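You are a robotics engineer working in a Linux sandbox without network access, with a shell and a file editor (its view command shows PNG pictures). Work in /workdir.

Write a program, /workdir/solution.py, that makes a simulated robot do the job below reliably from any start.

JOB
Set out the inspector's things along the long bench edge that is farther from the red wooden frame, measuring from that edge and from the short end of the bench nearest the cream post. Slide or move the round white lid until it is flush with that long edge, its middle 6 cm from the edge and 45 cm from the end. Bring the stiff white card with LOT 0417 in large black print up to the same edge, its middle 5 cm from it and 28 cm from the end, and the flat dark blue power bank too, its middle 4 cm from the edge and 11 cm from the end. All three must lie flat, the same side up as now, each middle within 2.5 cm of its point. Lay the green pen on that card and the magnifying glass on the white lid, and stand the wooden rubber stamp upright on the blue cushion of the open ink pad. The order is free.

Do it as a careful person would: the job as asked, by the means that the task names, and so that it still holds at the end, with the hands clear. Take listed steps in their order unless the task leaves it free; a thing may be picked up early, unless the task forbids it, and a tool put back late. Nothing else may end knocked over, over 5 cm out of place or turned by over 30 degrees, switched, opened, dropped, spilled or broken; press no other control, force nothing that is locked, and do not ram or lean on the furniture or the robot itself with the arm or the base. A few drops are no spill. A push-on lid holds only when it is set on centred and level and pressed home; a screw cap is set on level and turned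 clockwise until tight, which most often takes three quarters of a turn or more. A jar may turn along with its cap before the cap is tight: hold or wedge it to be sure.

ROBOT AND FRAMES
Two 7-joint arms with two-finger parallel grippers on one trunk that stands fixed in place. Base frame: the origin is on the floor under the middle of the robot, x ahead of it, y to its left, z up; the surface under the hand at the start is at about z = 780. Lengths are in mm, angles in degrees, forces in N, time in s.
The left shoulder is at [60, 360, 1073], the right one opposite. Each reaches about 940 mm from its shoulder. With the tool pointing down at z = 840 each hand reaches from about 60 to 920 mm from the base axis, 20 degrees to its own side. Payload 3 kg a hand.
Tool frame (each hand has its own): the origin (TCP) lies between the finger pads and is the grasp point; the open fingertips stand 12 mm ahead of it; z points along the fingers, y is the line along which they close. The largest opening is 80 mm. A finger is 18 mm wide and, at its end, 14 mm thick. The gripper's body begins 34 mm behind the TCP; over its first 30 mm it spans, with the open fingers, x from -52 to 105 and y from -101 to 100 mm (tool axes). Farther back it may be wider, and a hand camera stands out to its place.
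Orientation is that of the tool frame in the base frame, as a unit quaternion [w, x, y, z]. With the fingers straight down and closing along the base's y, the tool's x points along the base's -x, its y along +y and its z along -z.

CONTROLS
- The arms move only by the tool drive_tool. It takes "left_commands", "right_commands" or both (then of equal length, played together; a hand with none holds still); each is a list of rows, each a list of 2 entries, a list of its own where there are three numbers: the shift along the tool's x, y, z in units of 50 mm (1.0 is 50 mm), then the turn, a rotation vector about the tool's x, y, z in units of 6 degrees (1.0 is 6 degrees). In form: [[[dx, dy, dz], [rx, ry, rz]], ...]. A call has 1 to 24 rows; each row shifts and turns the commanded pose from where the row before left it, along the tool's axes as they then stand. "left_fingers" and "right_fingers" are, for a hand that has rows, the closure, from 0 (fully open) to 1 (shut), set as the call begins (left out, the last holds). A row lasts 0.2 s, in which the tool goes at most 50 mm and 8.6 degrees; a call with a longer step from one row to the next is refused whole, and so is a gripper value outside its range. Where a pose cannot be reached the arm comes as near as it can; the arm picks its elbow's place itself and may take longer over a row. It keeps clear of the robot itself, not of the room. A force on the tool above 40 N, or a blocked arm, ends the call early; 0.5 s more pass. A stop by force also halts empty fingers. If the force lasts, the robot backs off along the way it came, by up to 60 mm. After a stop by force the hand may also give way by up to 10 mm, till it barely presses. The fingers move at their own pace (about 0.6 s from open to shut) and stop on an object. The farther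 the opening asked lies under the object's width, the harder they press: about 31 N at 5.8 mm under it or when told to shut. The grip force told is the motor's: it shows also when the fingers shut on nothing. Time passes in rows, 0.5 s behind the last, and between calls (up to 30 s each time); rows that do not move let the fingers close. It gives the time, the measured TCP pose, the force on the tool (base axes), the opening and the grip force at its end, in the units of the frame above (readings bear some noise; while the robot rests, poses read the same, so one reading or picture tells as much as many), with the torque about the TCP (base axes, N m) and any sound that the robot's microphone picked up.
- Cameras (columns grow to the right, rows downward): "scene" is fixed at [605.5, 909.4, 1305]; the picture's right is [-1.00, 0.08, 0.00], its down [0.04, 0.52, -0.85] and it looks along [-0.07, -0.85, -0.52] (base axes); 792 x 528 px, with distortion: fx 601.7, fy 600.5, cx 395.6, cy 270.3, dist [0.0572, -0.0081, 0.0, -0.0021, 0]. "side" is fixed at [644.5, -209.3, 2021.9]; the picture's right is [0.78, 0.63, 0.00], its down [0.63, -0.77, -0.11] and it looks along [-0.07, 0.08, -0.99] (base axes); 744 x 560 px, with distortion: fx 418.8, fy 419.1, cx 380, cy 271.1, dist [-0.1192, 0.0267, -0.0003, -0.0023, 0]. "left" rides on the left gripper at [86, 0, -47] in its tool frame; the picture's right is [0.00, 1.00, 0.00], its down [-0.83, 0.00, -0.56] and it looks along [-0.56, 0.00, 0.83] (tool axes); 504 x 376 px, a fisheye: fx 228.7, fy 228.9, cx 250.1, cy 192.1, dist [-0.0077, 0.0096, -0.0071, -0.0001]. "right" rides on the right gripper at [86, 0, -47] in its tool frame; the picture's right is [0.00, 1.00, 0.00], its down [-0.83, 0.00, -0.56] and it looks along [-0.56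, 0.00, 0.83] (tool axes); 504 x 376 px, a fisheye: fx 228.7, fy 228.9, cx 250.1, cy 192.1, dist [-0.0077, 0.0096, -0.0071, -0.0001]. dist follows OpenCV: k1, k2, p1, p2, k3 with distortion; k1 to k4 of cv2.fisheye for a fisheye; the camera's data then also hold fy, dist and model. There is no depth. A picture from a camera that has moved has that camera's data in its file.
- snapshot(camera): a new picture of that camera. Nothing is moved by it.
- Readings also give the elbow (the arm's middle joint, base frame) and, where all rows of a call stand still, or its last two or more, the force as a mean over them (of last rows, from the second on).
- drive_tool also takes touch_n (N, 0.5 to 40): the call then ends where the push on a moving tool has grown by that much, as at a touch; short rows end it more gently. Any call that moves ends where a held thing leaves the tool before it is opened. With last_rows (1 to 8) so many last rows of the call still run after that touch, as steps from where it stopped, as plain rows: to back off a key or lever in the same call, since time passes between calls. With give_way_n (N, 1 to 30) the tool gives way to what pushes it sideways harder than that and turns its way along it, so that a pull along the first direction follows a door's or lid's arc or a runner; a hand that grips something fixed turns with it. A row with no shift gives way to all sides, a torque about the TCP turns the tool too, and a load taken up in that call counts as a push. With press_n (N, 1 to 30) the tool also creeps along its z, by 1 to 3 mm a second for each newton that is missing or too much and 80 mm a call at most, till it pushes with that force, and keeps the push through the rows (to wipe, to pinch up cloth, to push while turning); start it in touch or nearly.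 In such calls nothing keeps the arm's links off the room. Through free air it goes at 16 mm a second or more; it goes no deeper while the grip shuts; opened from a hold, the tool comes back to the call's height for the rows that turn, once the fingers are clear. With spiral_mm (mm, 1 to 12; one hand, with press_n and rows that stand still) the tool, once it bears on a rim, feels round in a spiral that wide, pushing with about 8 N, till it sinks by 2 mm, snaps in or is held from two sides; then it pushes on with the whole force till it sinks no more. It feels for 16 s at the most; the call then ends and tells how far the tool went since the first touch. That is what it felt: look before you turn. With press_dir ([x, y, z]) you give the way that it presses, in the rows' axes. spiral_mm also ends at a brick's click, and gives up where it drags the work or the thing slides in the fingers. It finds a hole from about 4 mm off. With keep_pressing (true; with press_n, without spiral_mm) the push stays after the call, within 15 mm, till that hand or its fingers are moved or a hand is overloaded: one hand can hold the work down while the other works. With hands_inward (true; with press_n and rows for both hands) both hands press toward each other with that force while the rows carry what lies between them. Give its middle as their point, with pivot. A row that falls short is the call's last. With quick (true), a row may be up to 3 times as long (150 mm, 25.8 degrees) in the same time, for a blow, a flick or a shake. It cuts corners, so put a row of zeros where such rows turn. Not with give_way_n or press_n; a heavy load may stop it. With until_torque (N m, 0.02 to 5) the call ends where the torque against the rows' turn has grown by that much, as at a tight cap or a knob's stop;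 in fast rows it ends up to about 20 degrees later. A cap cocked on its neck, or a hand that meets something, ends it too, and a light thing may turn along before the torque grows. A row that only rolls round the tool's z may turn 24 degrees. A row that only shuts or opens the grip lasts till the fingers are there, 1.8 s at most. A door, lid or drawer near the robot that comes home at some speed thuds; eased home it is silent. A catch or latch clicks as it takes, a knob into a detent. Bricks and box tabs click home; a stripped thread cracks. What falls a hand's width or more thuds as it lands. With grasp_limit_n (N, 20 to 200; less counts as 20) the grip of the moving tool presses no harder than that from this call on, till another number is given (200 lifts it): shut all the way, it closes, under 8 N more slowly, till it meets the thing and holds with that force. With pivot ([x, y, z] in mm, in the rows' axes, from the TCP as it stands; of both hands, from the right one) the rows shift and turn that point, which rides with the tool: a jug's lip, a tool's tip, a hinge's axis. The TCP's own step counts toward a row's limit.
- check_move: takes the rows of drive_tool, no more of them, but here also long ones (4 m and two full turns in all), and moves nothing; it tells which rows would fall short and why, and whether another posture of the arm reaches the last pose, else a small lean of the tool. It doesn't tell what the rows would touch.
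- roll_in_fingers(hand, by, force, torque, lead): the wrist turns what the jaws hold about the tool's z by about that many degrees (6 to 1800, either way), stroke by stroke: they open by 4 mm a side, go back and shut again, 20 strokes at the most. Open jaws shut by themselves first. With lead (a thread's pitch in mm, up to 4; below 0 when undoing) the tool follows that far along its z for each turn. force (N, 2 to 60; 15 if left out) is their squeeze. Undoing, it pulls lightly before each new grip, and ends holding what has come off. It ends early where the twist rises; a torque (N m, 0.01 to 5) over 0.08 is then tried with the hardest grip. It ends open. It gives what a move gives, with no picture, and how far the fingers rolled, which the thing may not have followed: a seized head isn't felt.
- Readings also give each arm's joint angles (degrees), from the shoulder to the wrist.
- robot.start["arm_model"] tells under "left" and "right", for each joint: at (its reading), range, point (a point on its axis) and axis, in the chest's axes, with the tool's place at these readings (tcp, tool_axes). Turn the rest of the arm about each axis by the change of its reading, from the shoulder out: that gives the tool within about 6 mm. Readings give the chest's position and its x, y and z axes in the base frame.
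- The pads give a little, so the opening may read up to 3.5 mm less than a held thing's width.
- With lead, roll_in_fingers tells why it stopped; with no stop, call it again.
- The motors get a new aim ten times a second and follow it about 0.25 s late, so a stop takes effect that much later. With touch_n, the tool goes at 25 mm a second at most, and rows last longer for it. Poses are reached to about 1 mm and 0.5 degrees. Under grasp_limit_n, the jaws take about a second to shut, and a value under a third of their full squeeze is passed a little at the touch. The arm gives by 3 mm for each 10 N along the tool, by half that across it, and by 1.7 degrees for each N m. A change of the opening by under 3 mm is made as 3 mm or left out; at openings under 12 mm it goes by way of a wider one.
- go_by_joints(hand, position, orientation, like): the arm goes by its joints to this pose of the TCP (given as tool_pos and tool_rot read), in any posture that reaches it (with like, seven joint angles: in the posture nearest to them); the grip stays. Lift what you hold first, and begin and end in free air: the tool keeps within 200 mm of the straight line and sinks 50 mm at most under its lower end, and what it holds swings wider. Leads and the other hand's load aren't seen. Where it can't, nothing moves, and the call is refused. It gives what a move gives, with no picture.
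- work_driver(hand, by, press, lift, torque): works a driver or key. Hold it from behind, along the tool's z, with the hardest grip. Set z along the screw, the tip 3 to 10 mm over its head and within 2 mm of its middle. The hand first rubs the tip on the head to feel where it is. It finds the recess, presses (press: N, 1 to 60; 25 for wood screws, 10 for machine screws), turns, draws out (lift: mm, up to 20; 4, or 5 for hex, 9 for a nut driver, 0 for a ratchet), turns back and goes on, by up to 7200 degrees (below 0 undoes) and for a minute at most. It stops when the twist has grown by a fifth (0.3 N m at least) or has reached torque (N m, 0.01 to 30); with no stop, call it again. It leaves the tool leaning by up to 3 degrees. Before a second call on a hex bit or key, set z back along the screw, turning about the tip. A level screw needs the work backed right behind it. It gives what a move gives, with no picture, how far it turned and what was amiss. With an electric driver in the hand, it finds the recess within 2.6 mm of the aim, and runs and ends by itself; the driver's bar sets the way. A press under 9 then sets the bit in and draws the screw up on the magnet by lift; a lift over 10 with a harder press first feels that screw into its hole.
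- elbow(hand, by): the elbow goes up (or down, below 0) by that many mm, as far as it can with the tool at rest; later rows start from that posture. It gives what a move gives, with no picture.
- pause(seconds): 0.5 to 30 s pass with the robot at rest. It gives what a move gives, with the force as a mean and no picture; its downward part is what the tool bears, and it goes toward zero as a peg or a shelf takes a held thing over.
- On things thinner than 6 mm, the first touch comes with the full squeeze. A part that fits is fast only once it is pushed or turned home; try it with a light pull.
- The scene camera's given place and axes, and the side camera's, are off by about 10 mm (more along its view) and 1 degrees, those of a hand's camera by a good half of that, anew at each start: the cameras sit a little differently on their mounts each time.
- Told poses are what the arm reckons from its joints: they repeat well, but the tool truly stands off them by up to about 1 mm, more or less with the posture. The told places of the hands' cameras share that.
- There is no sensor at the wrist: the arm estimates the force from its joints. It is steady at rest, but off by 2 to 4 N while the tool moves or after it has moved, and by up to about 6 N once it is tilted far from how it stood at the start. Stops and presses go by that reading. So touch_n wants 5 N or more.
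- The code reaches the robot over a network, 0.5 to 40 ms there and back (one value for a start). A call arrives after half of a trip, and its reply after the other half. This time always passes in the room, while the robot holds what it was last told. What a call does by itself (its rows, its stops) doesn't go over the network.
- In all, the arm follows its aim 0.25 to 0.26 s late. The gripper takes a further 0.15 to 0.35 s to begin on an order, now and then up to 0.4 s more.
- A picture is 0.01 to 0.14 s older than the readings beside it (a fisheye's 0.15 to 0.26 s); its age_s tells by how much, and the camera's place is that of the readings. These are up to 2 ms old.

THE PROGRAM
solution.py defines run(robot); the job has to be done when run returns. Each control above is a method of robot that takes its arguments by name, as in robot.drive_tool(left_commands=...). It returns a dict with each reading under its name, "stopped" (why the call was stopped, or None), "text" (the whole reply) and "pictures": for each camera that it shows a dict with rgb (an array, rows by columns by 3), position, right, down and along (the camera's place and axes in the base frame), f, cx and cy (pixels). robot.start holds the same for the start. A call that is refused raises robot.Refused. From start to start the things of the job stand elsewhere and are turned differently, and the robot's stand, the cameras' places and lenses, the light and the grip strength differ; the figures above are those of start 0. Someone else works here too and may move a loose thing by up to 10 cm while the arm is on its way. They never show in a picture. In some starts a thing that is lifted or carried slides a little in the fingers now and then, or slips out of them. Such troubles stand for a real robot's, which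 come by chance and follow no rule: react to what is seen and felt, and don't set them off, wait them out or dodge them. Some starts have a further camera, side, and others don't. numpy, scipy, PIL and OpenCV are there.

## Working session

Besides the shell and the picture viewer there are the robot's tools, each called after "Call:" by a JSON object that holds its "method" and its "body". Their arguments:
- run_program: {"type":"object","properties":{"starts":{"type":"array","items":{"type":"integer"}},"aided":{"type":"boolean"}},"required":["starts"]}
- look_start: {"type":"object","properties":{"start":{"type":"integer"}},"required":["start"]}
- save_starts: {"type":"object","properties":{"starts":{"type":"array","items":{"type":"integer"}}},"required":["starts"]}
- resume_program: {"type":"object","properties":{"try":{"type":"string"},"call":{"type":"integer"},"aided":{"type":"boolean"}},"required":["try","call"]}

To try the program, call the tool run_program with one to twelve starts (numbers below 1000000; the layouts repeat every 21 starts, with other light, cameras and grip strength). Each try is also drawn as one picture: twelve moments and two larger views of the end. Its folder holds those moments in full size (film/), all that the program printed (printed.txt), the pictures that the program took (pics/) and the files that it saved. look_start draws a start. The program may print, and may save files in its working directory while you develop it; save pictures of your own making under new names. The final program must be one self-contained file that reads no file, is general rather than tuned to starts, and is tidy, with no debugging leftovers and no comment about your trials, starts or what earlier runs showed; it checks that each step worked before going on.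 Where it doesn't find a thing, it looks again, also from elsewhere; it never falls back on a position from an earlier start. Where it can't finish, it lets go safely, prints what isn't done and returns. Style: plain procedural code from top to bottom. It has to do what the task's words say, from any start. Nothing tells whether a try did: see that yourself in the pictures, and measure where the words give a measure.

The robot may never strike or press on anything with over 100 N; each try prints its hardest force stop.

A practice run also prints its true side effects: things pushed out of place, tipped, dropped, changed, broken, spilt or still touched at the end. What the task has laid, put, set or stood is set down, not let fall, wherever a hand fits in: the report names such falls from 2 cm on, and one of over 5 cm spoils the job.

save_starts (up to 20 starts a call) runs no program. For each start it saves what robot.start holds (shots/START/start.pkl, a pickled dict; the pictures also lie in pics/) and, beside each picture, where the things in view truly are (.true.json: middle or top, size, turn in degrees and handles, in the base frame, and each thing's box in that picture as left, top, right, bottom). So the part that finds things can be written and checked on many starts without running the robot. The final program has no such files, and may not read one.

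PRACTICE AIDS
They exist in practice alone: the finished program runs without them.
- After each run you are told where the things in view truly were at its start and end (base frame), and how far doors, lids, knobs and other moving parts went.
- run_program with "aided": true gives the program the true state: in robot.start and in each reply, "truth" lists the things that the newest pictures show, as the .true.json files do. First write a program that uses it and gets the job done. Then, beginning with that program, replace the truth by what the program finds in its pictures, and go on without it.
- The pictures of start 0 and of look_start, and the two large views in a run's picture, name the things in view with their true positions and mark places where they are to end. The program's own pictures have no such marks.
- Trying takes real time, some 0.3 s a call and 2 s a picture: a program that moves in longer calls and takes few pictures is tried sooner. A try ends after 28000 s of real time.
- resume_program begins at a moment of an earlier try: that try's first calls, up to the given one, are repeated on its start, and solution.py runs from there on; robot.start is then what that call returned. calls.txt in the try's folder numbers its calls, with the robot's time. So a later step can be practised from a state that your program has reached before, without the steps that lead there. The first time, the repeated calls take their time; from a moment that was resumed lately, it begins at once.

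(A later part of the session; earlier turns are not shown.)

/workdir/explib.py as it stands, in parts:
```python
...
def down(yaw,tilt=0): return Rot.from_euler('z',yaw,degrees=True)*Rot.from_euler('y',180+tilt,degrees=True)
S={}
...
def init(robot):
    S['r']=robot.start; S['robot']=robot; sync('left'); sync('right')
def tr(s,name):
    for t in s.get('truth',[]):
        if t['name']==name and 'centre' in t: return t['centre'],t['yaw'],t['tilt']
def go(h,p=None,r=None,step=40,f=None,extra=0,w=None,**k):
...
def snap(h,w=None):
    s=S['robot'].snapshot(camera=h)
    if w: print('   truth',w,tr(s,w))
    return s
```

View /workdir/m.png

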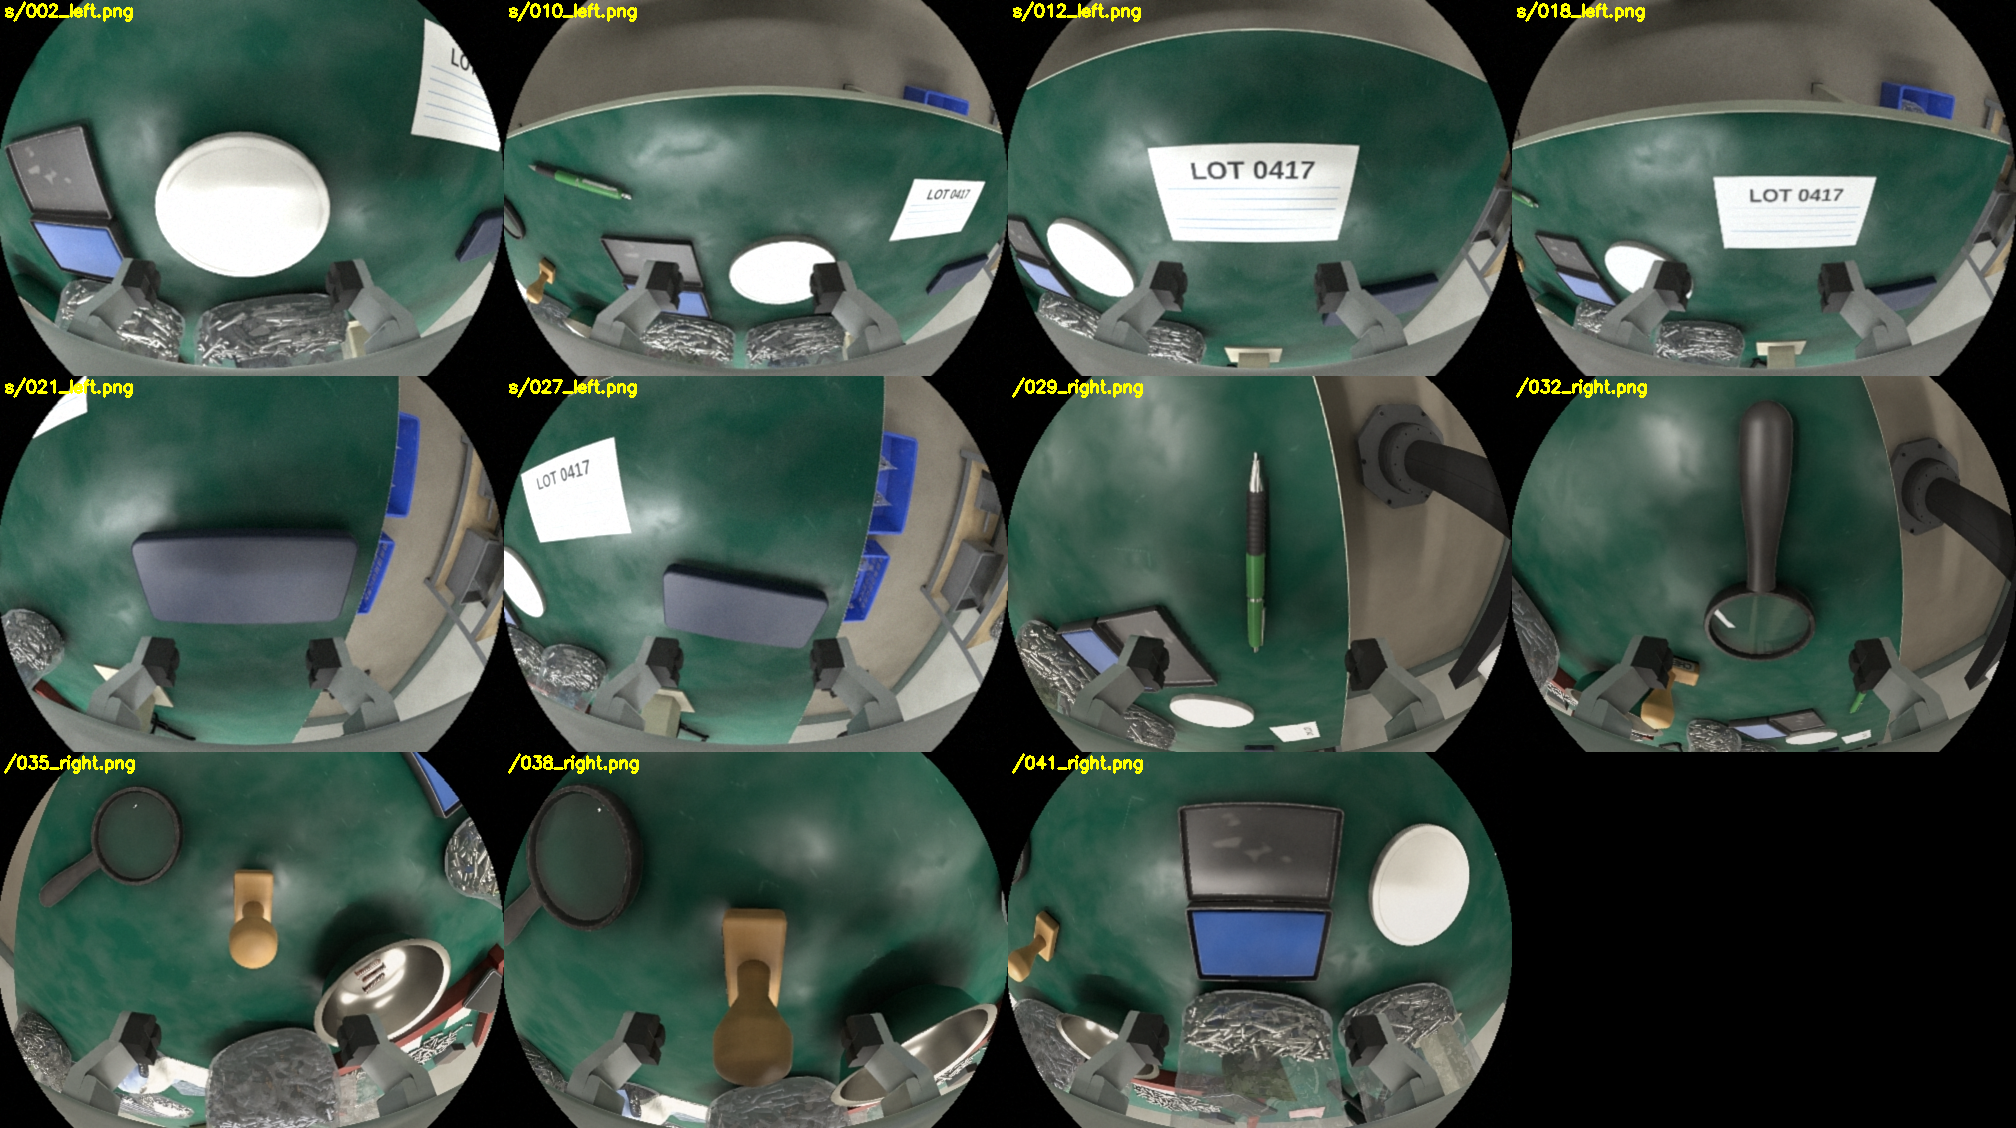

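```bash
cd /workdir; cat explib.py > solution.py; cat >> solution.py <<'E'
import io,contextlib
def trial(f,force,step,tilt=0,d=(0,40),roll=0):
    with contextlib.redirect_stdout(io.StringIO()):
        s=S['robot'].check_move(left_commands=[[[0,0,0],[0,0,0]]])
        c=np.array(tr(s,'inspection card')[0])
        R=down(0,tilt)*Rot.from_euler('x',roll,degrees=True)
        go('left',[c[0],c[1],802],R,f=f,extra=2)
        go('left',[c[0],c[1],780],touch_n=5)
        s0=go('left',extra=2,press_n=force,press_dir=list(R.inv().apply([0,0,-1])))
        p=S['left'][0]
        s=go('left',p+[d[0],d[1],0],step=step,press_n=force,press_dir=list(R.inv().apply([0,0,-1])))
        go('left',S['left'][0]+[0,0,15])
        s2=S['robot'].check_move(left_commands=[[[0,0,0],[0,0,0]]])
    print('f',f,'N',force,'step',step,'tilt',tilt,roll,'d',d,'moved',np.array(tr(s2,'inspection card')[0])-c,tr(s2,'inspection card')[1],'F0',s0['left_force'],'F',s['left_force'],s['left_tool_pos'][2])
def run(robot):
    init(robot)
    go('left',[650,262,850],down(0)); snap('left')
    k=1
    for a in [(0.5,2,10),(0.5,4,10),(0.5,8,3),(0.5,15,10),(0.5,25,10),(1,4,10),(1,8,10),(1,15,10),(0.5,8,40),(0.5,4,3)]:
        trial(*a,d=(0,40*k)); k=-k
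    for a in [(0.5,6,10,10),(0.5,6,10,-10),(0.5,6,10,20),(0.5,6,10,0)]:
        trial(*a,d=(30*k,0)); k=-k
    trial(0.9,6,10,0,roll=15,d=(0,30))
    trial(0.9,6,10,0,roll=15,d=(0,-30))
E
```

```text
(no output)
```

Call:
{"method": "run_program", "body": {"starts": [0], "aided": true}}

```text
start 0: the program ran to its end; ended at 93 s after 114 calls; force stops 1, the hardest at 40 N; side effects: none; picture: runs/005_start0/film.png
truly, at the start (base frame, mm): lid middle [750.0, 90.0, 785.0], turned 90.0 degrees; bare bench strip top [680.0, -120.0, 780.0], turned 90.0 degrees; inspection card middle [650.0, 262.0, 780.0], turned 90.0 degrees; power bank middle [792.0, 408.0, 787.0], turned 90.0 degrees; pen middle [605.0, -119.0, 785.0], turned -107.0 degrees; magnifying glass middle [644.0, -377.0, 789.0], turned 65.0 degrees; rubber stamp middle [780.0, -305.0, 819.0], turned -44.0 degrees; ink pad top [786.0, -60.0, 794.0], turned 90.0 degrees; ink pad middle [750.0, -60.0, 788.0], turned 90.0 degrees; green-slip bag middle [885.0, -53.0, 895.0], turned 90.0 degrees; steel bowl middle [930.0, -260.0, 809.0], turned 90.0 degrees; rejected pin middle [930.0, -258.0, 788.0], turned -85.0 degrees; rejected pin middle [944.0, -263.0, 788.0], turned 98.0 degrees
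truly, at the end (base frame, mm): lid middle [750.0, 90.0, 785.0], turned 90.0 degrees; bare bench strip top [680.0, -120.0, 780.0], turned 90.0 degrees; inspection card middle [664.0, 260.0, 780.0], turned 89.0 degrees; power bank middle [792.0, 408.0, 787.0], turned 90.0 degrees; pen middle [605.0, -119.0, 785.0], turned -107.0 degrees; magnifying glass middle [644.0, -377.0, 789.0], turned 65.0 degrees; rubber stamp middle [780.0, -305.0, 819.0], turned -44.0 degrees; ink pad top [786.0, -60.0, 794.0], turned 90.0 degrees; blue-slip bag middle [885.0, 111.0, 910.0], turned 90.0 degrees; ink pad middle [750.0, -60.0, 788.0], turned 90.0 degrees; green-slip bag middle [885.0, -53.0, 895.0], turned 90.0 degrees; black desk fan plug middle [1044.0, 255.0, 915.0], turned 90.0 degrees; steel bowl middle [930.0, -260.0, 809.0], turned 90.0 degrees; black desk fan cord middle [1075.0, 253.0, 813.0]; rejected pin middle [930.0, -258.0, 788.0], turned -85.0 degrees; rejected pin middle [944.0, -263.0, 788.0], turned 98.0 degrees
go left [650. 262. 850.] 6 -> [649.3, 262.1, 850.1] F [0.4, 1.7, 0.8] M [-0.36, 0.14, 0.04] gap 80.0 0.1  1.8 
f 0.5 N 2 step 10 tilt 0 0 d (0, 40) moved [1. 3. 0.] 90.0 F0 [0.5, 1.9, 2.5] F [0.8, 0.4, 1.2] 793.1
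f 0.5 N 4 step 10 tilt 0 0 d (0, -40) moved [ 0. -2.  0.] 90.0 F0 [-0.2, 1.9, 3.9] F [0.7, 2.5, 3.7] 793.1
f 0.5 N 8 step 3 tilt 0 0 d (0, 40) moved [ 1. 18.  0.] 90.0 F0 [-1.6, 0.7, 8.9] F [0.2, -3.0, 7.1] 793.0
f 0.5 N 15 step 10 tilt 0 0 d (0, -40) moved [  1. -12.   0.] 90.0 F0 [-6.5, 1.9, 15.8] F [1.0, 7.1, 12.9] 792.7
f 0.5 N 25 step 10 tilt 0 0 d (0, 40) moved [1. 3. 0.] 90.0 F0 [-8.8, 2.8, 23.1] F [-0.3, 1.5, 3.5] 792.9
f 1 N 4 step 10 tilt 0 0 d (0, -40) moved [ 1. -8.  0.] 90.0 F0 [-2.5, 1.0, 3.9] F [0.7, 2.4, 2.7] 792.9
f 1 N 8 step 10 tilt 0 0 d (0, 40) moved [ 2. 20.  0.] 90.0 F0 [-1.0, 1.2, 9.1] F [-0.1, -4.6, 8.4] 792.8
f 1 N 15 step 10 tilt 0 0 d (0, -40) moved [  3. -18.   0.] 89.0 F0 [-5.1, 1.9, 14.1] F [-1.1, 10.0, 16.5] 792.7
f 0.5 N 8 step 40 tilt 0 0 d (0, 40) moved [ 1. 10.  0.] 90.0 F0 [0.4, 1.3, 7.1] F [-0.2, -2.3, 7.9] 793.1
f 0.5 N 4 step 3 tilt 0 0 d (0, -40) moved [  1. -15.   0.] 90.0 F0 [0.5, 1.1, 4.8] F [2.2, 1.9, 3.9] 793.1
f 0.5 N 6 step 10 tilt 10 0 d (30, 0) moved [5. 0. 0.] 90.0 F0 [-0.5, 0.9, 7.4] F [-2.8, -0.7, 3.5] 794.1
f 0.5 N 6 step 10 tilt -10 0 d (-30, 0) moved [-8.  0.  0.] 89.0 F0 [-0.8, 0.8, 5.3] F [2.4, 1.0, 5.7] 794.2
f 0.5 N 6 step 10 tilt 20 0 d (30, 0) moved [9. 0. 0.] 89.0 F0 [-0.7, 1.6, 5.3] F [-2.5, 2.7, 6.8] 795.1
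f 0.5 N 6 step 10 tilt 0 0 d (-30, 0) moved [-5.  0.  0.] 89.0 F0 [-2.3, 3.2, 7.4] F [1.7, 1.9, 5.1] 793.1
f 0.9 N 6 step 10 tilt 0 15 d (0, 30) moved [ 0. 15.  0.] 89.0 F0 [-0.6, 1.1, 6.4] F [-0.1, -3.5, 6.1] 796.7
f 0.9 N 6 step 10 tilt 0 15 d (0, -30) moved [  1. -16.   0.] 89.0 F0 [-0.7, 1.4, 5.7] F [0.8, 3.6, 4.4] 796.7
```

```bash
cd /workdir; cat explib.py > solution.py; cat >> solution.py <<'E'
import io,contextlib
def card():
    s=S['robot'].check_move(left_commands=[[[0,0,0],[0,0,0]]]); t=tr(s,'inspection card'); return np.array(t[0]),t[1]
def drag(f,depth,step,d):
    with contextlib.redirect_stdout(io.StringIO()):
        c,_=card()
        go('left',[c[0],c[1],802],down(0),f=f,extra=2)
        go('left',[c[0],c[1],780],touch_n=5)
        s0=go('left',S['left'][0]-[0,0,depth])
        p=S['left'][0]
        s=go('left',p+[d[0],d[1],0],step=step)
        go('left',S['left'][0]+[0,0,15])
        c2,y=card()
    print('drag f',f,'depth',depth,'step',step,'d',d,'moved',c2-c,y,'F0',s0['left_force'],'F',s['left_force'],s['left_tool_pos'][2])
def push(f,force,step,sg,tilt=0,depth=None):
    with contextlib.redirect_stdout(io.StringIO()):
        c,_=card(); R=down(0,tilt)
        x=c[0]-sg*(38+9+8)
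        go('left',[x,c[1],806],R,f=f,extra=2)
        go('left',[x,c[1],780],touch_n=5)
        if depth is None:
            k=dict(press_n=force,press_dir=list(R.inv().apply([0,0,-1])))
            s0=go('left',extra=1,**k)
        else:
            k={}; s0=go('left',S['left'][0]-[0,0,depth])
        p=S['left'][0]
        s=go('left',p+[sg*48,0,0],step=step,**k)
        go('left',S['left'][0]+[0,0,15])
        c2,y=card()
    print('push f',f,'N',force,depth,'step',step,'tilt',tilt,'d',sg*40,'moved',c2-c,y,'F0',s0['left_force'],'F',s['left_force'],s0['left_tool_pos'][2],s['left_tool_pos'][2])
def run(robot):
    init(robot)
    go('left',[650,262,850],down(0)); snap('left')
    push(0,4,6,1); push(0,4,6,-1); push(0,8,12,1); push(0,4,12,-1,depth=1); push(0,4,6,1,tilt=8);push(0,4,6,-1,tilt=8)
    k=1
    for a in [(1,1,10),(1,2.5,10),(1,2.5,2),(1,5,4),(0.5,2.5,4),(1,1,2)]:
        drag(*a,d=(0,40*k)); k=-k
E
```

```text
(no output)
```

Call:
{"method": "run_program", "body": {"starts": [0], "aided": true}}

```text
start 0: the program ran to its end; ended at 79 s after 86 calls; force stops 4, the hardest at 54 N; side effects: none; picture: runs/006_start0/film.png
truly, at the start (base frame, mm): lid middle [750.0, 90.0, 785.0], turned 90.0 degrees; bare bench strip top [680.0, -120.0, 780.0], turned 90.0 degrees; inspection card middle [650.0, 262.0, 780.0], turned 90.0 degrees; power bank middle [792.0, 408.0, 787.0], turned 90.0 degrees; pen middle [605.0, -119.0, 785.0], turned -107.0 degrees; magnifying glass middle [644.0, -377.0, 789.0], turned 65.0 degrees; rubber stamp middle [780.0, -305.0, 819.0], turned -44.0 degrees; ink pad top [786.0, -60.0, 794.0], turned 90.0 degrees; ink pad middle [750.0, -60.0, 788.0], turned 90.0 degrees; green-slip bag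 middle [885.0, -53.0, 895.0], turned 90.0 degrees; steel bowl middle [930.0, -260.0, 809.0], turned 90.0 degrees; rejected pin middle [930.0, -258.0, 788.0], turned -85.0 degrees; rejected pin middle [944.0, -263.0, 788.0], turned 98.0 degrees
truly, at the end (base frame, mm): lid middle [750.0, 90.0, 785.0], turned 90.0 degrees; bare bench strip top [680.0, -120.0, 780.0], turned 90.0 degrees; inspection card middle [598.0, 241.0, 780.0], turned 89.0 degrees; power bank middle [792.0, 408.0, 787.0], turned 90.0 degrees; pen middle [605.0, -119.0, 785.0], turned -107.0 degrees; magnifying glass middle [644.0, -377.0, 789.0], turned 65.0 degrees; rubber stamp middle [780.0, -305.0, 819.0], turned -44.0 degrees; ink pad top [786.0, -60.0, 794.0], turned 90.0 degrees; blue-slip bag middle [885.0, 111.0, 910.0], turned 90.0 degrees; ink pad middle [750.0, -60.0, 788.0], turned 90.0 degrees; green-slip bag middle [885.0, -53.0, 895.0], turned 90.0 degrees; steel bowl middle [930.0, -260.0, 809.0], turned 90.0 degrees; rejected pin middle [930.0, -258.0, 788.0], turned -85.0 degrees; rejected pin middle [944.0, -263.0, 788.0], turned 98.0 degrees
go left [650. 262. 850.] 6 -> [649.6, 262.1, 850.3] F [0.1, 1.7, 0.6] M [-0.35, 0.04, -0.01] gap 80.0 0.1  1.8 
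push f 0 N 4 None step 6 tilt 0 d 40 moved [0. 0. 0.] 90.0 F0 [1.1, 1.8, 3.6] F [1.7, 0.5, 1.7] 792.2 792.2
push f 0 N 4 None step 6 tilt 0 d -40 moved [-41.   0.   0.] 90.0 F0 [-0.1, 1.9, 4.9] F [2.4, 0.2, 4.2] 792.3 792.4
push f 0 N 8 None step 12 tilt 0 d 40 moved [0. 0. 0.] 90.0 F0 [-2.1, -0.1, 7.7] F [-0.2, -1.0, 0.0] 792.3 792.4
push f 0 N 4 1 step 12 tilt 0 d -40 moved [-41.   1.   0.] 90.0 F0 [2.7, 1.7, 3.3] F [3.7, 1.8, 5.3] 792.4 792.3
push f 0 N 4 None step 6 tilt 8 d 40 moved [22. -1.  0.] 89.0 F0 [0.9, 1.9, 1.8] F [-5.9, 1.4, 2.9] 778.9 776.2
push f 0 N 4 None step 6 tilt 8 d -40 moved [0. 0. 0.] 90.0 F0 [-2.6, 0.0, 4.3] F [1.7, 1.5, -0.2] 793.9 782.7
drag f 1 depth 1 step 10 d (0, 40) moved [ 2. 12.  0.] 90.0 F0 [1.5, 0.3, 3.7] F [0.7, -3.1, 6.9] 793.0
drag f 1 depth 2.5 step 10 d (0, -40) moved [  0. -23.   0.] 89.0 F0 [-2.3, 2.2, 9.2] F [0.5, 3.7, 10.3] 792.8
drag f 1 depth 2.5 step 2 d (0, 40) moved [ 2. 29.  0.] 89.0 F0 [0.3, -0.4, 5.6] F [-0.5, -4.4, 10.6] 792.8
drag f 1 depth 5 step 4 d (0, -40) moved [  2. -28.   0.] 89.0 F0 [-2.3, 1.0, 13.6] F [-0.2, 9.0, 11.6] 792.9
drag f 0.5 depth 2.5 step 4 d (0, 40) moved [ 1. 17.  0.] 89.0 F0 [-0.5, 1.0, 4.6] F [1.6, -3.0, 7.7] 793.0
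drag f 1 depth 1 step 2 d (0, -40) moved [  1. -28.   0.] 89.0 F0 [-0.6, 1.1, 4.1] F [-0.1, 4.4, 4.5] 792.9
```

```bash
cd /workdir; cat explib.py > solution.py; cat >> solution.py <<'E'
import io,contextlib
def card():
    s=S['robot'].check_move(left_commands=[[[0,0,0],[0,0,0]]]); t=tr(s,'inspection card'); return np.array(t[0]),t[1]
def push(f,depth,step,ang,yaw,force=None):
    with contextlib.redirect_stdout(io.StringIO()):
        c,_=card(); R=down(yaw)
        d=np.array([np.cos(np.radians(ang)),np.sin(np.radians(ang)),0]); half=38 if ang%180==0 else 63.5
        p=c-d*(half+9+8)
        go('left',[p[0],p[1],806],R,f=f,extra=2)
        go('left',[p[0],p[1],780],touch_n=5)
        k={}
        if force: k=dict(press_n=force); s0=go('left',extra=1,**k)
        else: s0=go('left',S['left'][0]-[0,0,depth])
        p=S['left'][0]
        s=go('left',p+d*38,step=step,**k)
        go('left',S['left'][0]+[0,0,15])
        c2,y=card()
    print('push f',f,'depth',depth,force,'step',step,'ang',ang,'moved',c2-c,y,'F0',s0['left_force'],'F',s['left_force'],s0['left_tool_pos'],s['left_tool_pos'],(s['stopped'] or '')[:150])
def run(robot):
    init(robot)
    go('left',[650,262,850],down(0)); snap('left')
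    push(0,1,6,0,0); push(0,1,6,180,0); push(0,0.3,6,0,0); push(0,0.3,6,180,0); push(0,0,6,0,0,force=3);push(0,0,6,180,0,force=3)
    push(0.6,1,6,0,0); push(0.6,1,6,180,0)
    go('left',[650,262,850],down(90))
    push(0.6,1,6,90,90); push(0.6,1,6,270,90); push(0.6,0.3,12,90,90); push(0.6,0.3,12,270,90)
E
```

```text
(no output)
```

Call:
{"method": "run_program", "body": {"starts": [0], "aided": true}}

```text
start 0: the program ran to its end; ended at 79 s after 87 calls; force stops 6, the hardest at 40 N; side effects: none; picture: runs/007_start0/film.png
truly, at the start (base frame, mm): lid middle [750.0, 90.0, 785.0], turned 90.0 degrees; bare bench strip top [680.0, -120.0, 780.0], turned 90.0 degrees; inspection card middle [650.0, 262.0, 780.0], turned 90.0 degrees; power bank middle [792.0, 408.0, 787.0], turned 90.0 degrees; pen middle [605.0, -119.0, 785.0], turned -107.0 degrees; magnifying glass middle [644.0, -377.0, 789.0], turned 65.0 degrees; rubber stamp middle [780.0, -305.0, 819.0], turned -44.0 degrees; ink pad top [786.0, -60.0, 794.0], turned 90.0 degrees; ink pad middle [750.0, -60.0, 788.0], turned 90.0 degrees; green-slip bag middle [885.0, -53.0, 895.0], turned 90.0 degrees; steel bowl middle [930.0, -260.0, 809.0], turned 90.0 degrees; rejected pin middle [930.0, -258.0, 788.0], turned -85.0 degrees; rejected pin middle [944.0, -263.0, 788.0], turned 98.0 degrees
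truly, at the end (base frame, mm): lid middle [750.0, 90.0, 785.0], turned 90.0 degrees; bare bench strip top [680.0, -120.0, 780.0], turned 90.0 degrees; inspection card middle [577.0, 239.0, 780.0], turned 89.0 degrees; power bank middle [792.0, 408.0, 787.0], turned 90.0 degrees; pen middle [605.0, -119.0, 785.0], turned -107.0 degrees; magnifying glass middle [644.0, -377.0, 789.0], turned 65.0 degrees; rubber stamp middle [780.0, -305.0, 819.0], turned -44.0 degrees; ink pad top [786.0, -60.0, 794.0], turned 90.0 degrees; ink pad middle [750.0, -60.0, 788.0], turned 90.0 degrees; green-slip bag middle [885.0, -53.0, 895.0], turned 90.0 degrees; blue-slip bag middle [885.0, 111.0, 910.0], turned 90.0 degrees; steel bowl middle [930.0, -260.0, 809.0], turned 90.0 degrees; rejected pin middle [930.0, -258.0, 788.0], turned -85.0 degrees; rejected pin middle [944.0, -263.0, 788.0], turned 98.0 degrees
 -0.01] gap 80.0 0.1  1.8 
push f 0 depth 1 None step 6 ang 0 moved [0. 0. 0.] 90.0 F0 [1.0, 1.9, 3.4] F [1.5, 0.7, 0.2] [594.5, 261.8, 792.2] [598.5, 262.0, 792.3] stopped in row 3 (left hand): the force on the tool passed its limit at 40 N (the readings are from after the stop); the commanded pose is now the mea
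push f 0 depth 1 None step 6 ang 180 moved [-31.   1.   0.] 90.0 F0 [-1.1, 1.3, 5.3] F [3.1, 1.4, 4.1] [705.5, 261.8, 792.2] [667.3, 261.6, 792.2] 
push f 0 depth 0.3 None step 6 ang 0 moved [31.  0.  0.] 90.0 F0 [1.4, 1.3, 1.0] F [-0.2, 1.0, 0.6] [564.9, 263.9, 792.3] [602.7, 263.5, 792.2] 
push f 0 depth 0.3 None step 6 ang 180 moved [-31.   0.   0.] 91.0 F0 [1.7, 0.6, -0.4] F [3.7, 0.4, 4.9] [704.0, 263.2, 792.4] [667.3, 262.8, 792.5] 
push f 0 depth 0 3 step 6 ang 0 moved [20.  0.  0.] 91.0 F0 [0.8, 1.2, 2.9] F [-0.9, 1.2, 0.9] [564.7, 262.6, 792.3] [602.4, 262.7, 793.1] 
push f 0 depth 0 3 step 6 ang 180 moved [-30.   0.   0.] 90.0 F0 [-0.4, 0.3, 3.8] F [5.0, 0.3, 2.7] [694.3, 263.2, 792.5] [656.9, 262.8, 792.4] 
push f 0.6 depth 1 None step 6 ang 0 moved [0. 0. 0.] 90.0 F0 [0.6, -1.1, 4.7] F [1.0, -0.6, 1.4] [553.5, 263.1, 792.2] [554.1, 262.8, 792.4] stopped in row 2 (left hand): the force on the tool passed its limit at 40 N (the readings are from after the stop); the commanded pose is now the mea
push f 0.6 depth 1 None step 6 ang 180 moved [-31.   0.   0.] 89.0 F0 [-0.4, -0.7, 4.7] F [2.8, 0.2, 5.3] [663.5, 262.9, 792.2] [626.3, 262.9, 792.3] 
go left [650. 262. 850.] 12 -> [650.7, 261.7, 849.6] F [-1.6, 1.1, 0.9] M [-0.28, -0.07, -0.12] gap 31.6 0.1  54.3 
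push f 0.6 depth 1 None step 6 ang 90 moved [-1.  4.  0.] 90.0 F0 [-0.8, 1.9, 4.7] F [1.3, 0.0, 1.3] [578.6, 182.5, 791.9] [578.1, 191.2, 792.2] stopped in row 4 (left hand): the force on the tool passed its limit at 40 N (the readings are from after the stop); the commanded pose is now the mea
push f 0.6 depth 1 None step 6 ang 270 moved [  0. -30.   0.] 90.0 F0 [0.3, 0.5, 4.5] F [0.5, 4.0, 4.4] [577.5, 347.6, 792.1] [577.1, 310.2, 792.1] 
push f 0.6 depth 0.3 None step 12 ang 90 moved [-1. 32.  0.] 90.0 F0 [1.9, 1.1, 3.3] F [0.8, 0.6, 1.7] [577.1, 156.4, 792.3] [577.3, 194.4, 792.4] 
push f 0.6 depth 0.3 None step 12 ang 270 moved [  1. -30.   0.] 89.0 F0 [0.2, 1.4, 2.0] F [-0.1, 2.0, 1.6] [574.8, 349.5, 792.3] [575.1, 315.8, 792.1] stopped in row 4 (left hand): the force on the tool passed its limit at 40 N (the readings are from after the stop); the commanded pose is now the mea
```

```bash
cd /workdir; cat explib.py > solution.py; cat >> solution.py <<'E'
import io,contextlib
def obj(n):
    s=S['robot'].check_move(left_commands=[[[0,0,0],[0,0,0]]]); t=tr(s,n); return np.array(t[0]),t[1]
def drag(n,depth,step,d,f=1,tilt=0,roll=0):
    with contextlib.redirect_stdout(io.StringIO()):
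        c,_=obj(n); d=np.array(d+(0,),float); u=d/np.linalg.norm(d); p=c-u*20
        go('left',[p[0],p[1],805+(9 if n=='lid' else 0)],down(0,tilt)*Rot.from_euler('x',roll,degrees=True),f=f,extra=1)
        go('left',[p[0],p[1],780],touch_n=5)
        s0=go('left',S['left'][0]-[0,0,depth])
        p=S['left'][0]
        s=go('left',p+d,step=step)
        go('left',S['left'][0]+[0,0,15])
        c2,y=obj(n)
    print(n[:4],'dep',depth,'step',step,'d',d[:2],f,tilt,roll,'moved',(c2-c)[:2],y,'F',s['left_force'],(s['stopped'] or '')[:30])
def run(robot):
    init(robot)
    go('left',[680,200,880],down(0),f=1); snap('left')
    n='inspection card'
    for dep,st in [(1.5,2.5),(3,2.5),(3,5),(3,10),(5,5)]:
        for d in [(48,0),(-48,0),(0,48),(0,-48)]: drag(n,dep,st,d)
    for t in (12,-12):
        for d in [(48,0),(-48,0)]: drag(n,3,5,d,tilt=t)
    for d in [(0,48),(0,-48)]: drag(n,3,5,d,roll=12)
    go('left',[680,200,880],down(0),f=1)
    n='lid'
    for dep,st in [(3,2.5),(3,5)]:
        for d in [(-48,0),(0,48),(0,-48)]: drag(n,dep,st,d)
E
```

```text
(no output)
```

Call:
{"method": "run_program", "body": {"starts": [0], "aided": true}}

```text
start 0: the program ran to its end; ended at 229 s after 227 calls; force stops 0; side effects: none; picture: runs/008_start0/film.png
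truly, at the start (base frame, mm): lid middle [750.0, 90.0, 785.0], turned 90.0 degrees; bare bench strip top [680.0, -120.0, 780.0], turned 90.0 degrees; inspection card middle [650.0, 262.0, 780.0], turned 90.0 degrees; power bank middle [792.0, 408.0, 787.0], turned 90.0 degrees; pen middle [605.0, -119.0, 785.0], turned -107.0 degrees; magnifying glass middle [644.0, -377.0, 789.0], turned 65.0 degrees; rubber stamp middle [780.0, -305.0, 819.0], turned -44.0 degrees; ink pad top [786.0, -60.0, 794.0], turned 90.0 degrees; ink pad middle [750.0, -60.0, 788.0], turned 90.0 degrees; green-slip bag middle [885.0, -53.0, 895.0], turned 90.0 degrees; steel bowl middle [930.0, -260.0, 809.0], turned 90.0 degrees; rejected pin middle [930.0, -258.0, 788.0], turned -85.0 degrees; rejected pin middle [944.0, -263.0, 788.0], turned 98.0 degrees
truly, at the end (base frame, mm): lid middle [685.0, 67.0, 785.0], turned 93.0 degrees; bare bench strip top [680.0, -120.0, 780.0], turned 90.0 degrees; inspection card middle [719.0, 261.0, 780.0], turned 88.0 degrees; power bank middle [792.0, 408.0, 787.0], turned 90.0 degrees; pen middle [605.0, -119.0, 785.0], turned -107.0 degrees; magnifying glass middle [644.0, -377.0, 789.0], turned 65.0 degrees; rubber stamp middle [780.0, -305.0, 819.0], turned -44.0 degrees; ink pad top [786.0, -60.0, 794.0], turned 90.0 degrees; ink pad middle [750.0, -60.0, 788.0], turned 90.0 degrees; blue-slip bag middle [885.0, 111.0, 910.0], turned 90.0 degrees; green-slip bag middle [885.0, -53.0, 895.0], turned 90.0 degrees; rejected pin middle [930.0, -258.0, 788.0], turned -85.0 degrees; steel bowl middle [930.0, -260.0, 809.0], turned 90.0 degrees; rejected pin middle [944.0, -263.0, 788.0], turned 98.0 degrees; black desk fan plug middle [1044.0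, 255.0, 915.0], turned 90.0 degrees; black desk fan cord middle [1075.0, 253.0, 813.0]
step 2.5 d [ 0. 48.] 1 0 0 moved [ 3. 26.] 90.0 F [-0.5, -3.8, 6.7] 
insp dep 1.5 step 2.5 d [  0. -48.] 1 0 0 moved [  2. -30.] 90.0 F [0.7, 5.7, 7.5] 
insp dep 3 step 2.5 d [48.  0.] 1 0 0 moved [37.  0.] 90.0 F [-4.4, 1.1, 8.3] 
insp dep 3 step 2.5 d [-48.   0.] 1 0 0 moved [-28.  -1.] 90.0 F [3.6, 1.1, 5.4] 
insp dep 3 step 2.5 d [ 0. 48.] 1 0 0 moved [ 2. 35.] 90.0 F [2.0, -4.8, 8.9] 
insp dep 3 step 2.5 d [  0. -48.] 1 0 0 moved [  3. -33.] 90.0 F [-0.1, 6.5, 10.3] 
insp dep 3 step 5 d [48.  0.] 1 0 0 moved [20.  0.] 90.0 F [-6.0, 2.6, 10.1] 
insp dep 3 step 5 d [-48.   0.] 1 0 0 moved [-20.  -1.] 89.0 F [3.8, 1.2, 5.8] 
insp dep 3 step 5 d [ 0. 48.] 1 0 0 moved [ 3. 30.] 89.0 F [-0.8, -5.2, 9.4] 
insp dep 3 step 5 d [  0. -48.] 1 0 0 moved [  1. -18.] 89.0 F [0.0, 5.2, 8.7] 
insp dep 3 step 10 d [48.  0.] 1 0 0 moved [16.  0.] 89.0 F [-2.4, 1.7, 8.4] 
insp dep 3 step 10 d [-48.   0.] 1 0 0 moved [-18.  -1.] 89.0 F [4.5, 1.9, 5.2] 
insp dep 3 step 10 d [ 0. 48.] 1 0 0 moved [ 2. 26.] 88.0 F [1.1, -6.3, 10.6] 
insp dep 3 step 10 d [  0. -48.] 1 0 0 moved [  2. -19.] 89.0 F [2.7, 6.0, 8.8] 
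insp dep 5 step 5 d [48.  0.] 1 0 0 moved [38.  0.] 89.0 F [-7.0, 0.7, 15.0] 
insp dep 5 step 5 d [-48.   0.] 1 0 0 moved [-26.   0.] 89.0 F [2.9, 1.2, 8.9] 
insp dep 5 step 5 d [ 0. 48.] 1 0 0 moved [ 3. 22.] 89.0 F [0.4, -5.9, 11.3] 
insp dep 5 step 5 d [  0. -48.] 1 0 0 moved [  2. -32.] 88.0 F [0.8, 9.1, 10.8] 
insp dep 3 step 5 d [48.  0.] 1 12 0 moved [28.  0.] 88.0 F [-2.7, 1.6, 8.3] 
insp dep 3 step 5 d [-48.   0.] 1 12 0 moved [-17.   0.] 88.0 F [4.1, 0.0, 6.2] 
insp dep 3 step 5 d [48.  0.] 1 -12 0 moved [25.  0.] 88.0 F [-5.8, 1.1, 9.1] 
insp dep 3 step 5 d [-48.   0.] 1 -12 0 moved [-14.   0.] 87.0 F [2.5, 2.1, 6.6] 
insp dep 3 step 5 d [ 0. 48.] 1 0 12 moved [ 2. 35.] 88.0 F [0.1, -4.6, 5.7] 
insp dep 3 step 5 d [  0. -48.] 1 0 12 moved [  1. -40.] 88.0 F [-0.5, 5.9, 7.2] 
go left [680. 200. 880.] 3 -> [679.2, 199.9, 880.5] F [0.9, 0.8, 2.2] M [-0.21, 0.23, -0.02] gap 0.0 20.6  183.8 
lid dep 3 step 2.5 d [-48.   0.] 1 0 0 moved [-32.   0.] 91.0 F [3.3, -0.8, 7.4] 
lid dep 3 step 2.5 d [ 0. 48.] 1 0 0 moved [ 1. 20.] 91.0 F [-1.8, -3.9, 9.1] 
lid dep 3 step 2.5 d [  0. -48.] 1 0 0 moved [  1. -32.] 91.0 F [1.6, 4.5, 8.9] 
lid dep 3 step 5 d [-48.   0.] 1 0 0 moved [-37.   0.] 92.0 F [3.4, 1.9, 5.4] 
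lid dep 3 step 5 d [ 0. 48.] 1 0 0 moved [ 1. 14.] 92.0 F [-2.0, -3.1, 8.7] 
lid dep 3 step 5 d [  0. -48.] 1 0 0 moved [  1. -25.] 93.0 F [0.1, 6.6, 8.9]
```

```bash
cd /workdir; cat $(ls -d runs/* | tail -1)/printed.txt | head -18
```

```text
go left [680. 200. 880.] 7 -> [679.8, 200.7, 879.9] F [-1.3, 2.3, -0.4] M [-0.35, -0.16, 0.04] gap 0.0 20.0  2.0 
insp dep 1.5 step 2.5 d [48.  0.] 1 0 0 moved [24.  0.] 90.0 F [-3.8, 1.3, 9.4] 
insp dep 1.5 step 2.5 d [-48.   0.] 1 0 0 moved [-22.   0.] 90.0 F [2.4, 0.7, 5.4] 
insp dep 1.5 step 2.5 d [ 0. 48.] 1 0 0 moved [ 3. 26.] 90.0 F [-0.5, -3.8, 6.7] 
insp dep 1.5 step 2.5 d [  0. -48.] 1 0 0 moved [  2. -30.] 90.0 F [0.7, 5.7, 7.5] 
insp dep 3 step 2.5 d [48.  0.] 1 0 0 moved [37.  0.] 90.0 F [-4.4, 1.1, 8.3] 
insp dep 3 step 2.5 d [-48.   0.] 1 0 0 moved [-28.  -1.] 90.0 F [3.6, 1.1, 5.4] 
insp dep 3 step 2.5 d [ 0. 48.] 1 0 0 moved [ 2. 35.] 90.0 F [2.0, -4.8, 8.9] 
insp dep 3 step 2.5 d [  0. -48.] 1 0 0 moved [  3. -33.] 90.0 F [-0.1, 6.5, 10.3] 
insp dep 3 step 5 d [48.  0.] 1 0 0 moved [20.  0.] 90.0 F [-6.0, 2.6, 10.1] 
insp dep 3 step 5 d [-48.   0.] 1 0 0 moved [-20.  -1.] 89.0 F [3.8, 1.2, 5.8] 
insp dep 3 step 5 d [ 0. 48.] 1 0 0 moved [ 3. 30.] 89.0 F [-0.8, -5.2, 9.4] 
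insp dep 3 step 5 d [  0. -48.] 1 0 0 moved [  1. -18.] 89.0 F [0.0, 5.2, 8.7] 
insp dep 3 step 10 d [48.  0.] 1 0 0 moved [16.  0.] 89.0 F [-2.4, 1.7, 8.4] 
insp dep 3 step 10 d [-48.   0.] 1 0 0 moved [-18.  -1.] 89.0 F [4.5, 1.9, 5.2] 
insp dep 3 step 10 d [ 0. 48.] 1 0 0 moved [ 2. 26.] 88.0 F [1.1, -6.3, 10.6] 
insp dep 3 step 10 d [  0. -48.] 1 0 0 moved [  2. -19.] 89.0 F [2.7, 6.0, 8.8] 
insp dep 5 step 5 d [48.  0.] 1 0 0 moved [38.  0.] 89.0 F [-7.0, 0.7, 15.0] 
```

```bash
cd /workdir; python3 - <<'E'
s=open('solution.py').read()
s=s[:s.index("    for dep,st in [(1.5")]+'''    for dep,st,f,t,r in [(3,5,1,0,4),(3,5,1,0,12),(3,5,1,0,25),(3,5,1,8,12),(3,5,0.8,0,12),(3,10,1,0,12),(1.5,5,1,0,12)]:
        for d in [(48,0),(-48,0),(0,48),(0,-48)]: drag(n,dep,st,d,f,t,r)
'''
s=s.replace("p=c-u*20","p=c-u*15").replace("805+(9","810+(9").replace(",'F',s['left_force']","")
open('solution.py','w').write(s)
E
```

```text
(no output)
```

Call:
{"method": "run_program", "body": {"starts": [0], "aided": true}}

```text
start 0: the program ran to its end; ended at 176 s after 198 calls; force stops 3, the hardest at 40 N; side effects: none; picture: runs/009_start0/film.png
truly, at the start (base frame, mm): lid middle [750.0, 90.0, 785.0], turned 90.0 degrees; bare bench strip top [680.0, -120.0, 780.0], turned 90.0 degrees; inspection card middle [650.0, 262.0, 780.0], turned 90.0 degrees; power bank middle [792.0, 408.0, 787.0], turned 90.0 degrees; pen middle [605.0, -119.0, 785.0], turned -107.0 degrees; magnifying glass middle [644.0, -377.0, 789.0], turned 65.0 degrees; rubber stamp middle [780.0, -305.0, 819.0], turned -44.0 degrees; ink pad top [786.0, -60.0, 794.0], turned 90.0 degrees; ink pad middle [750.0, -60.0, 788.0], turned 90.0 degrees; green-slip bag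 middle [885.0, -53.0, 895.0], turned 90.0 degrees; steel bowl middle [930.0, -260.0, 809.0], turned 90.0 degrees; rejected pin middle [930.0, -258.0, 788.0], turned -85.0 degrees; rejected pin middle [944.0, -263.0, 788.0], turned 98.0 degrees
truly, at the end (base frame, mm): lid middle [750.0, 90.0, 785.0], turned 90.0 degrees; bare bench strip top [680.0, -120.0, 780.0], turned 90.0 degrees; inspection card middle [590.0, 262.0, 780.0], turned 92.0 degrees; power bank middle [792.0, 408.0, 787.0], turned 90.0 degrees; pen middle [605.0, -119.0, 785.0], turned -107.0 degrees; magnifying glass middle [644.0, -377.0, 789.0], turned 65.0 degrees; rubber stamp middle [780.0, -305.0, 819.0], turned -44.0 degrees; ink pad top [786.0, -60.0, 794.0], turned 90.0 degrees; ink pad middle [750.0, -60.0, 788.0], turned 90.0 degrees; blue-slip bag middle [885.0, 111.0, 910.0], turned 90.0 degrees; green-slip bag middle [885.0, -53.0, 895.0], turned 90.0 degrees; steel bowl middle [930.0, -260.0, 809.0], turned 90.0 degrees; rejected pin middle [930.0, -258.0, 788.0], turned -85.0 degrees; rejected pin middle [944.0, -263.0, 788.0], turned 98.0 degrees
go left [680. 200. 880.] 7 -> [680.2, 200.4, 879.5] F [-1.3, 2.3, -0.5] M [-0.36, -0.17, 0.03] gap 0.0 20.0  2.0 
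insp dep 3 step 5 d [48.  0.] 1 0 4 moved [14.  2.] 90.0 stopped in row 5 (left hand): 
insp dep 3 step 5 d [-48.   0.] 1 0 4 moved [-35.   0.] 89.0 
insp dep 3 step 5 d [ 0. 48.] 1 0 4 moved [ 1. 33.] 89.0 
insp dep 3 step 5 d [  0. -48.] 1 0 4 moved [  2. -33.] 90.0 
insp dep 3 step 5 d [48.  0.] 1 0 12 moved [35. -2.] 91.0 
insp dep 3 step 5 d [-48.   0.] 1 0 12 moved [-36.  -1.] 91.0 
insp dep 3 step 5 d [ 0. 48.] 1 0 12 moved [ 1. 35.] 90.0 
insp dep 3 step 5 d [  0. -48.] 1 0 12 moved [  2. -34.] 91.0 
insp dep 3 step 5 d [48.  0.] 1 0 25 moved [1. 0.] 91.0 stopped in row 3 (left hand): 
insp dep 3 step 5 d [-48.   0.] 1 0 25 moved [-38.  -1.] 90.0 
insp dep 3 step 5 d [ 0. 48.] 1 0 25 moved [ 0. 39.] 90.0 
insp dep 3 step 5 d [  0. -48.] 1 0 25 moved [  3. -34.] 90.0 
insp dep 3 step 5 d [48.  0.] 1 8 12 moved [36. -2.] 91.0 
insp dep 3 step 5 d [-48.   0.] 1 8 12 moved [-35.  -1.] 93.0 
insp dep 3 step 5 d [ 0. 48.] 1 8 12 moved [ 1. 33.] 93.0 
insp dep 3 step 5 d [  0. -48.] 1 8 12 moved [  1. -33.] 92.0 
insp dep 3 step 5 d [48.  0.] 0.8 0 12 moved [39. -1.] 93.0 
insp dep 3 step 5 d [-48.   0.] 0.8 0 12 moved [-36.  -1.] 94.0 
insp dep 3 step 5 d [ 0. 48.] 0.8 0 12 moved [ 1. 31.] 93.0 
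insp dep 3 step 5 d [  0. -48.] 0.8 0 12 moved [  0. -37.] 93.0 
insp dep 3 step 10 d [48.  0.] 1 0 12 moved [12.  3.] 93.0 stopped in row 5 (left hand): 
insp dep 3 step 10 d [-48.   0.] 1 0 12 moved [-30.  -2.] 93.0 
insp dep 3 step 10 d [ 0. 48.] 1 0 12 moved [ 1. 36.] 93.0 
insp dep 3 step 10 d [  0. -48.] 1 0 12 moved [  2. -29.] 93.0 
insp dep 1.5 step 5 d [48.  0.] 1 0 12 moved [29. -2.] 93.0 
insp dep 1.5 step 5 d [-48.   0.] 1 0 12 moved [-33.  -3.] 92.0 
insp dep 1.5 step 5 d [ 0. 48.] 1 0 12 moved [ 1. 33.] 92.0 
insp dep 1.5 step 5 d [  0. -48.] 1 0 12 moved [  1. -29.] 92.0
```

```bash
cd /workdir
cat explib.py > solution.py; cat >> solution.py <<'E'
import io,contextlib
LOG=[]
def shot(h,tag):
    s=S['robot'].snapshot(camera=h); r=S['r']
    LOG.append(dict(hand=h,tag=tag,pic=s['pictures'][h],truth=s['truth'],pos=r[h+'_tool_pos'],rot=r[h+'_tool_rot'],gap=r[h+'_finger_gap']))
def run(robot):
  with contextlib.redirect_stdout(io.StringIO()):
    init(robot)
    T={t['name']+('_top' if 'top' in t else ''):t for t in robot.start['truth']}
    b=T['bare bench strip_top']['top']; ex,ey=b[0]-130,b[1]+620
    for h,sg in (('left',1),('right',-1)):
        p=S[h][0]; go(h,[p[0],p[1],max(p[2],1080)]); go(h,[380,sg*330,1080],down(0),extra=2); shot(h,'first')
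    def at(h,u,v,z,yaw,tag,**k): go(h,[ex+u,ey-v,780+z],down(yaw),extra=2,**k); shot(h,tag)
    for a in [(150,440,220,75),(110,280,260,0),(150,190,200,-75)]: at('left',*a,'survey')
    go('left',[ex+100,ey-250,900],down(0))
    T.update({t['name']+('_top' if 'top' in t else ''):t for l in LOG for t in l['truth']})
    for n,yaw,f in (('lid',0,1),('inspection card',0,1),('power bank',-90,0)):
        c=T[n]['centre']; at('left',min(c[0]-ex,220 if yaw==0 else 170),ey-c[1],120,yaw,n,left_fingers=f)
    go('left',[ex+100,ey-100,1000],down(0)); go('left',[330,580,1050],down(0))
    for a in [(150,520,220,75),(110,620,260,0),(150,620,200,-70),(110,900,260,0),(150,900,200,75)]: at('right',*a,'survey')
    T.update({t['name']+('_top' if 'top' in t else ''):t for l in LOG for t in l['truth']})
    for n in ('magnifying glass','rubber stamp','pen','ink pad_top'):
        c=T[n].get('centre',T[n].get('top')); yaw=(T[n]['yaw']+80)%180-80 if n in('pen','magnifying glass') else 0
        at('right',min(c[0]-ex,220 if abs(yaw)<20 else 170),ey-c[1],125,yaw,n,right_fingers=0.5 if n in('pen','magnifying glass') else 0)
    T.update({t['name']+('_top' if 'top' in t else ''):t for l in LOG for t in l['truth']})
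  pickle.dump(dict(log=LOG,T=T,corner=(ex,ey)),open('log.pkl','wb'))
E
```

```text
(no output)
```

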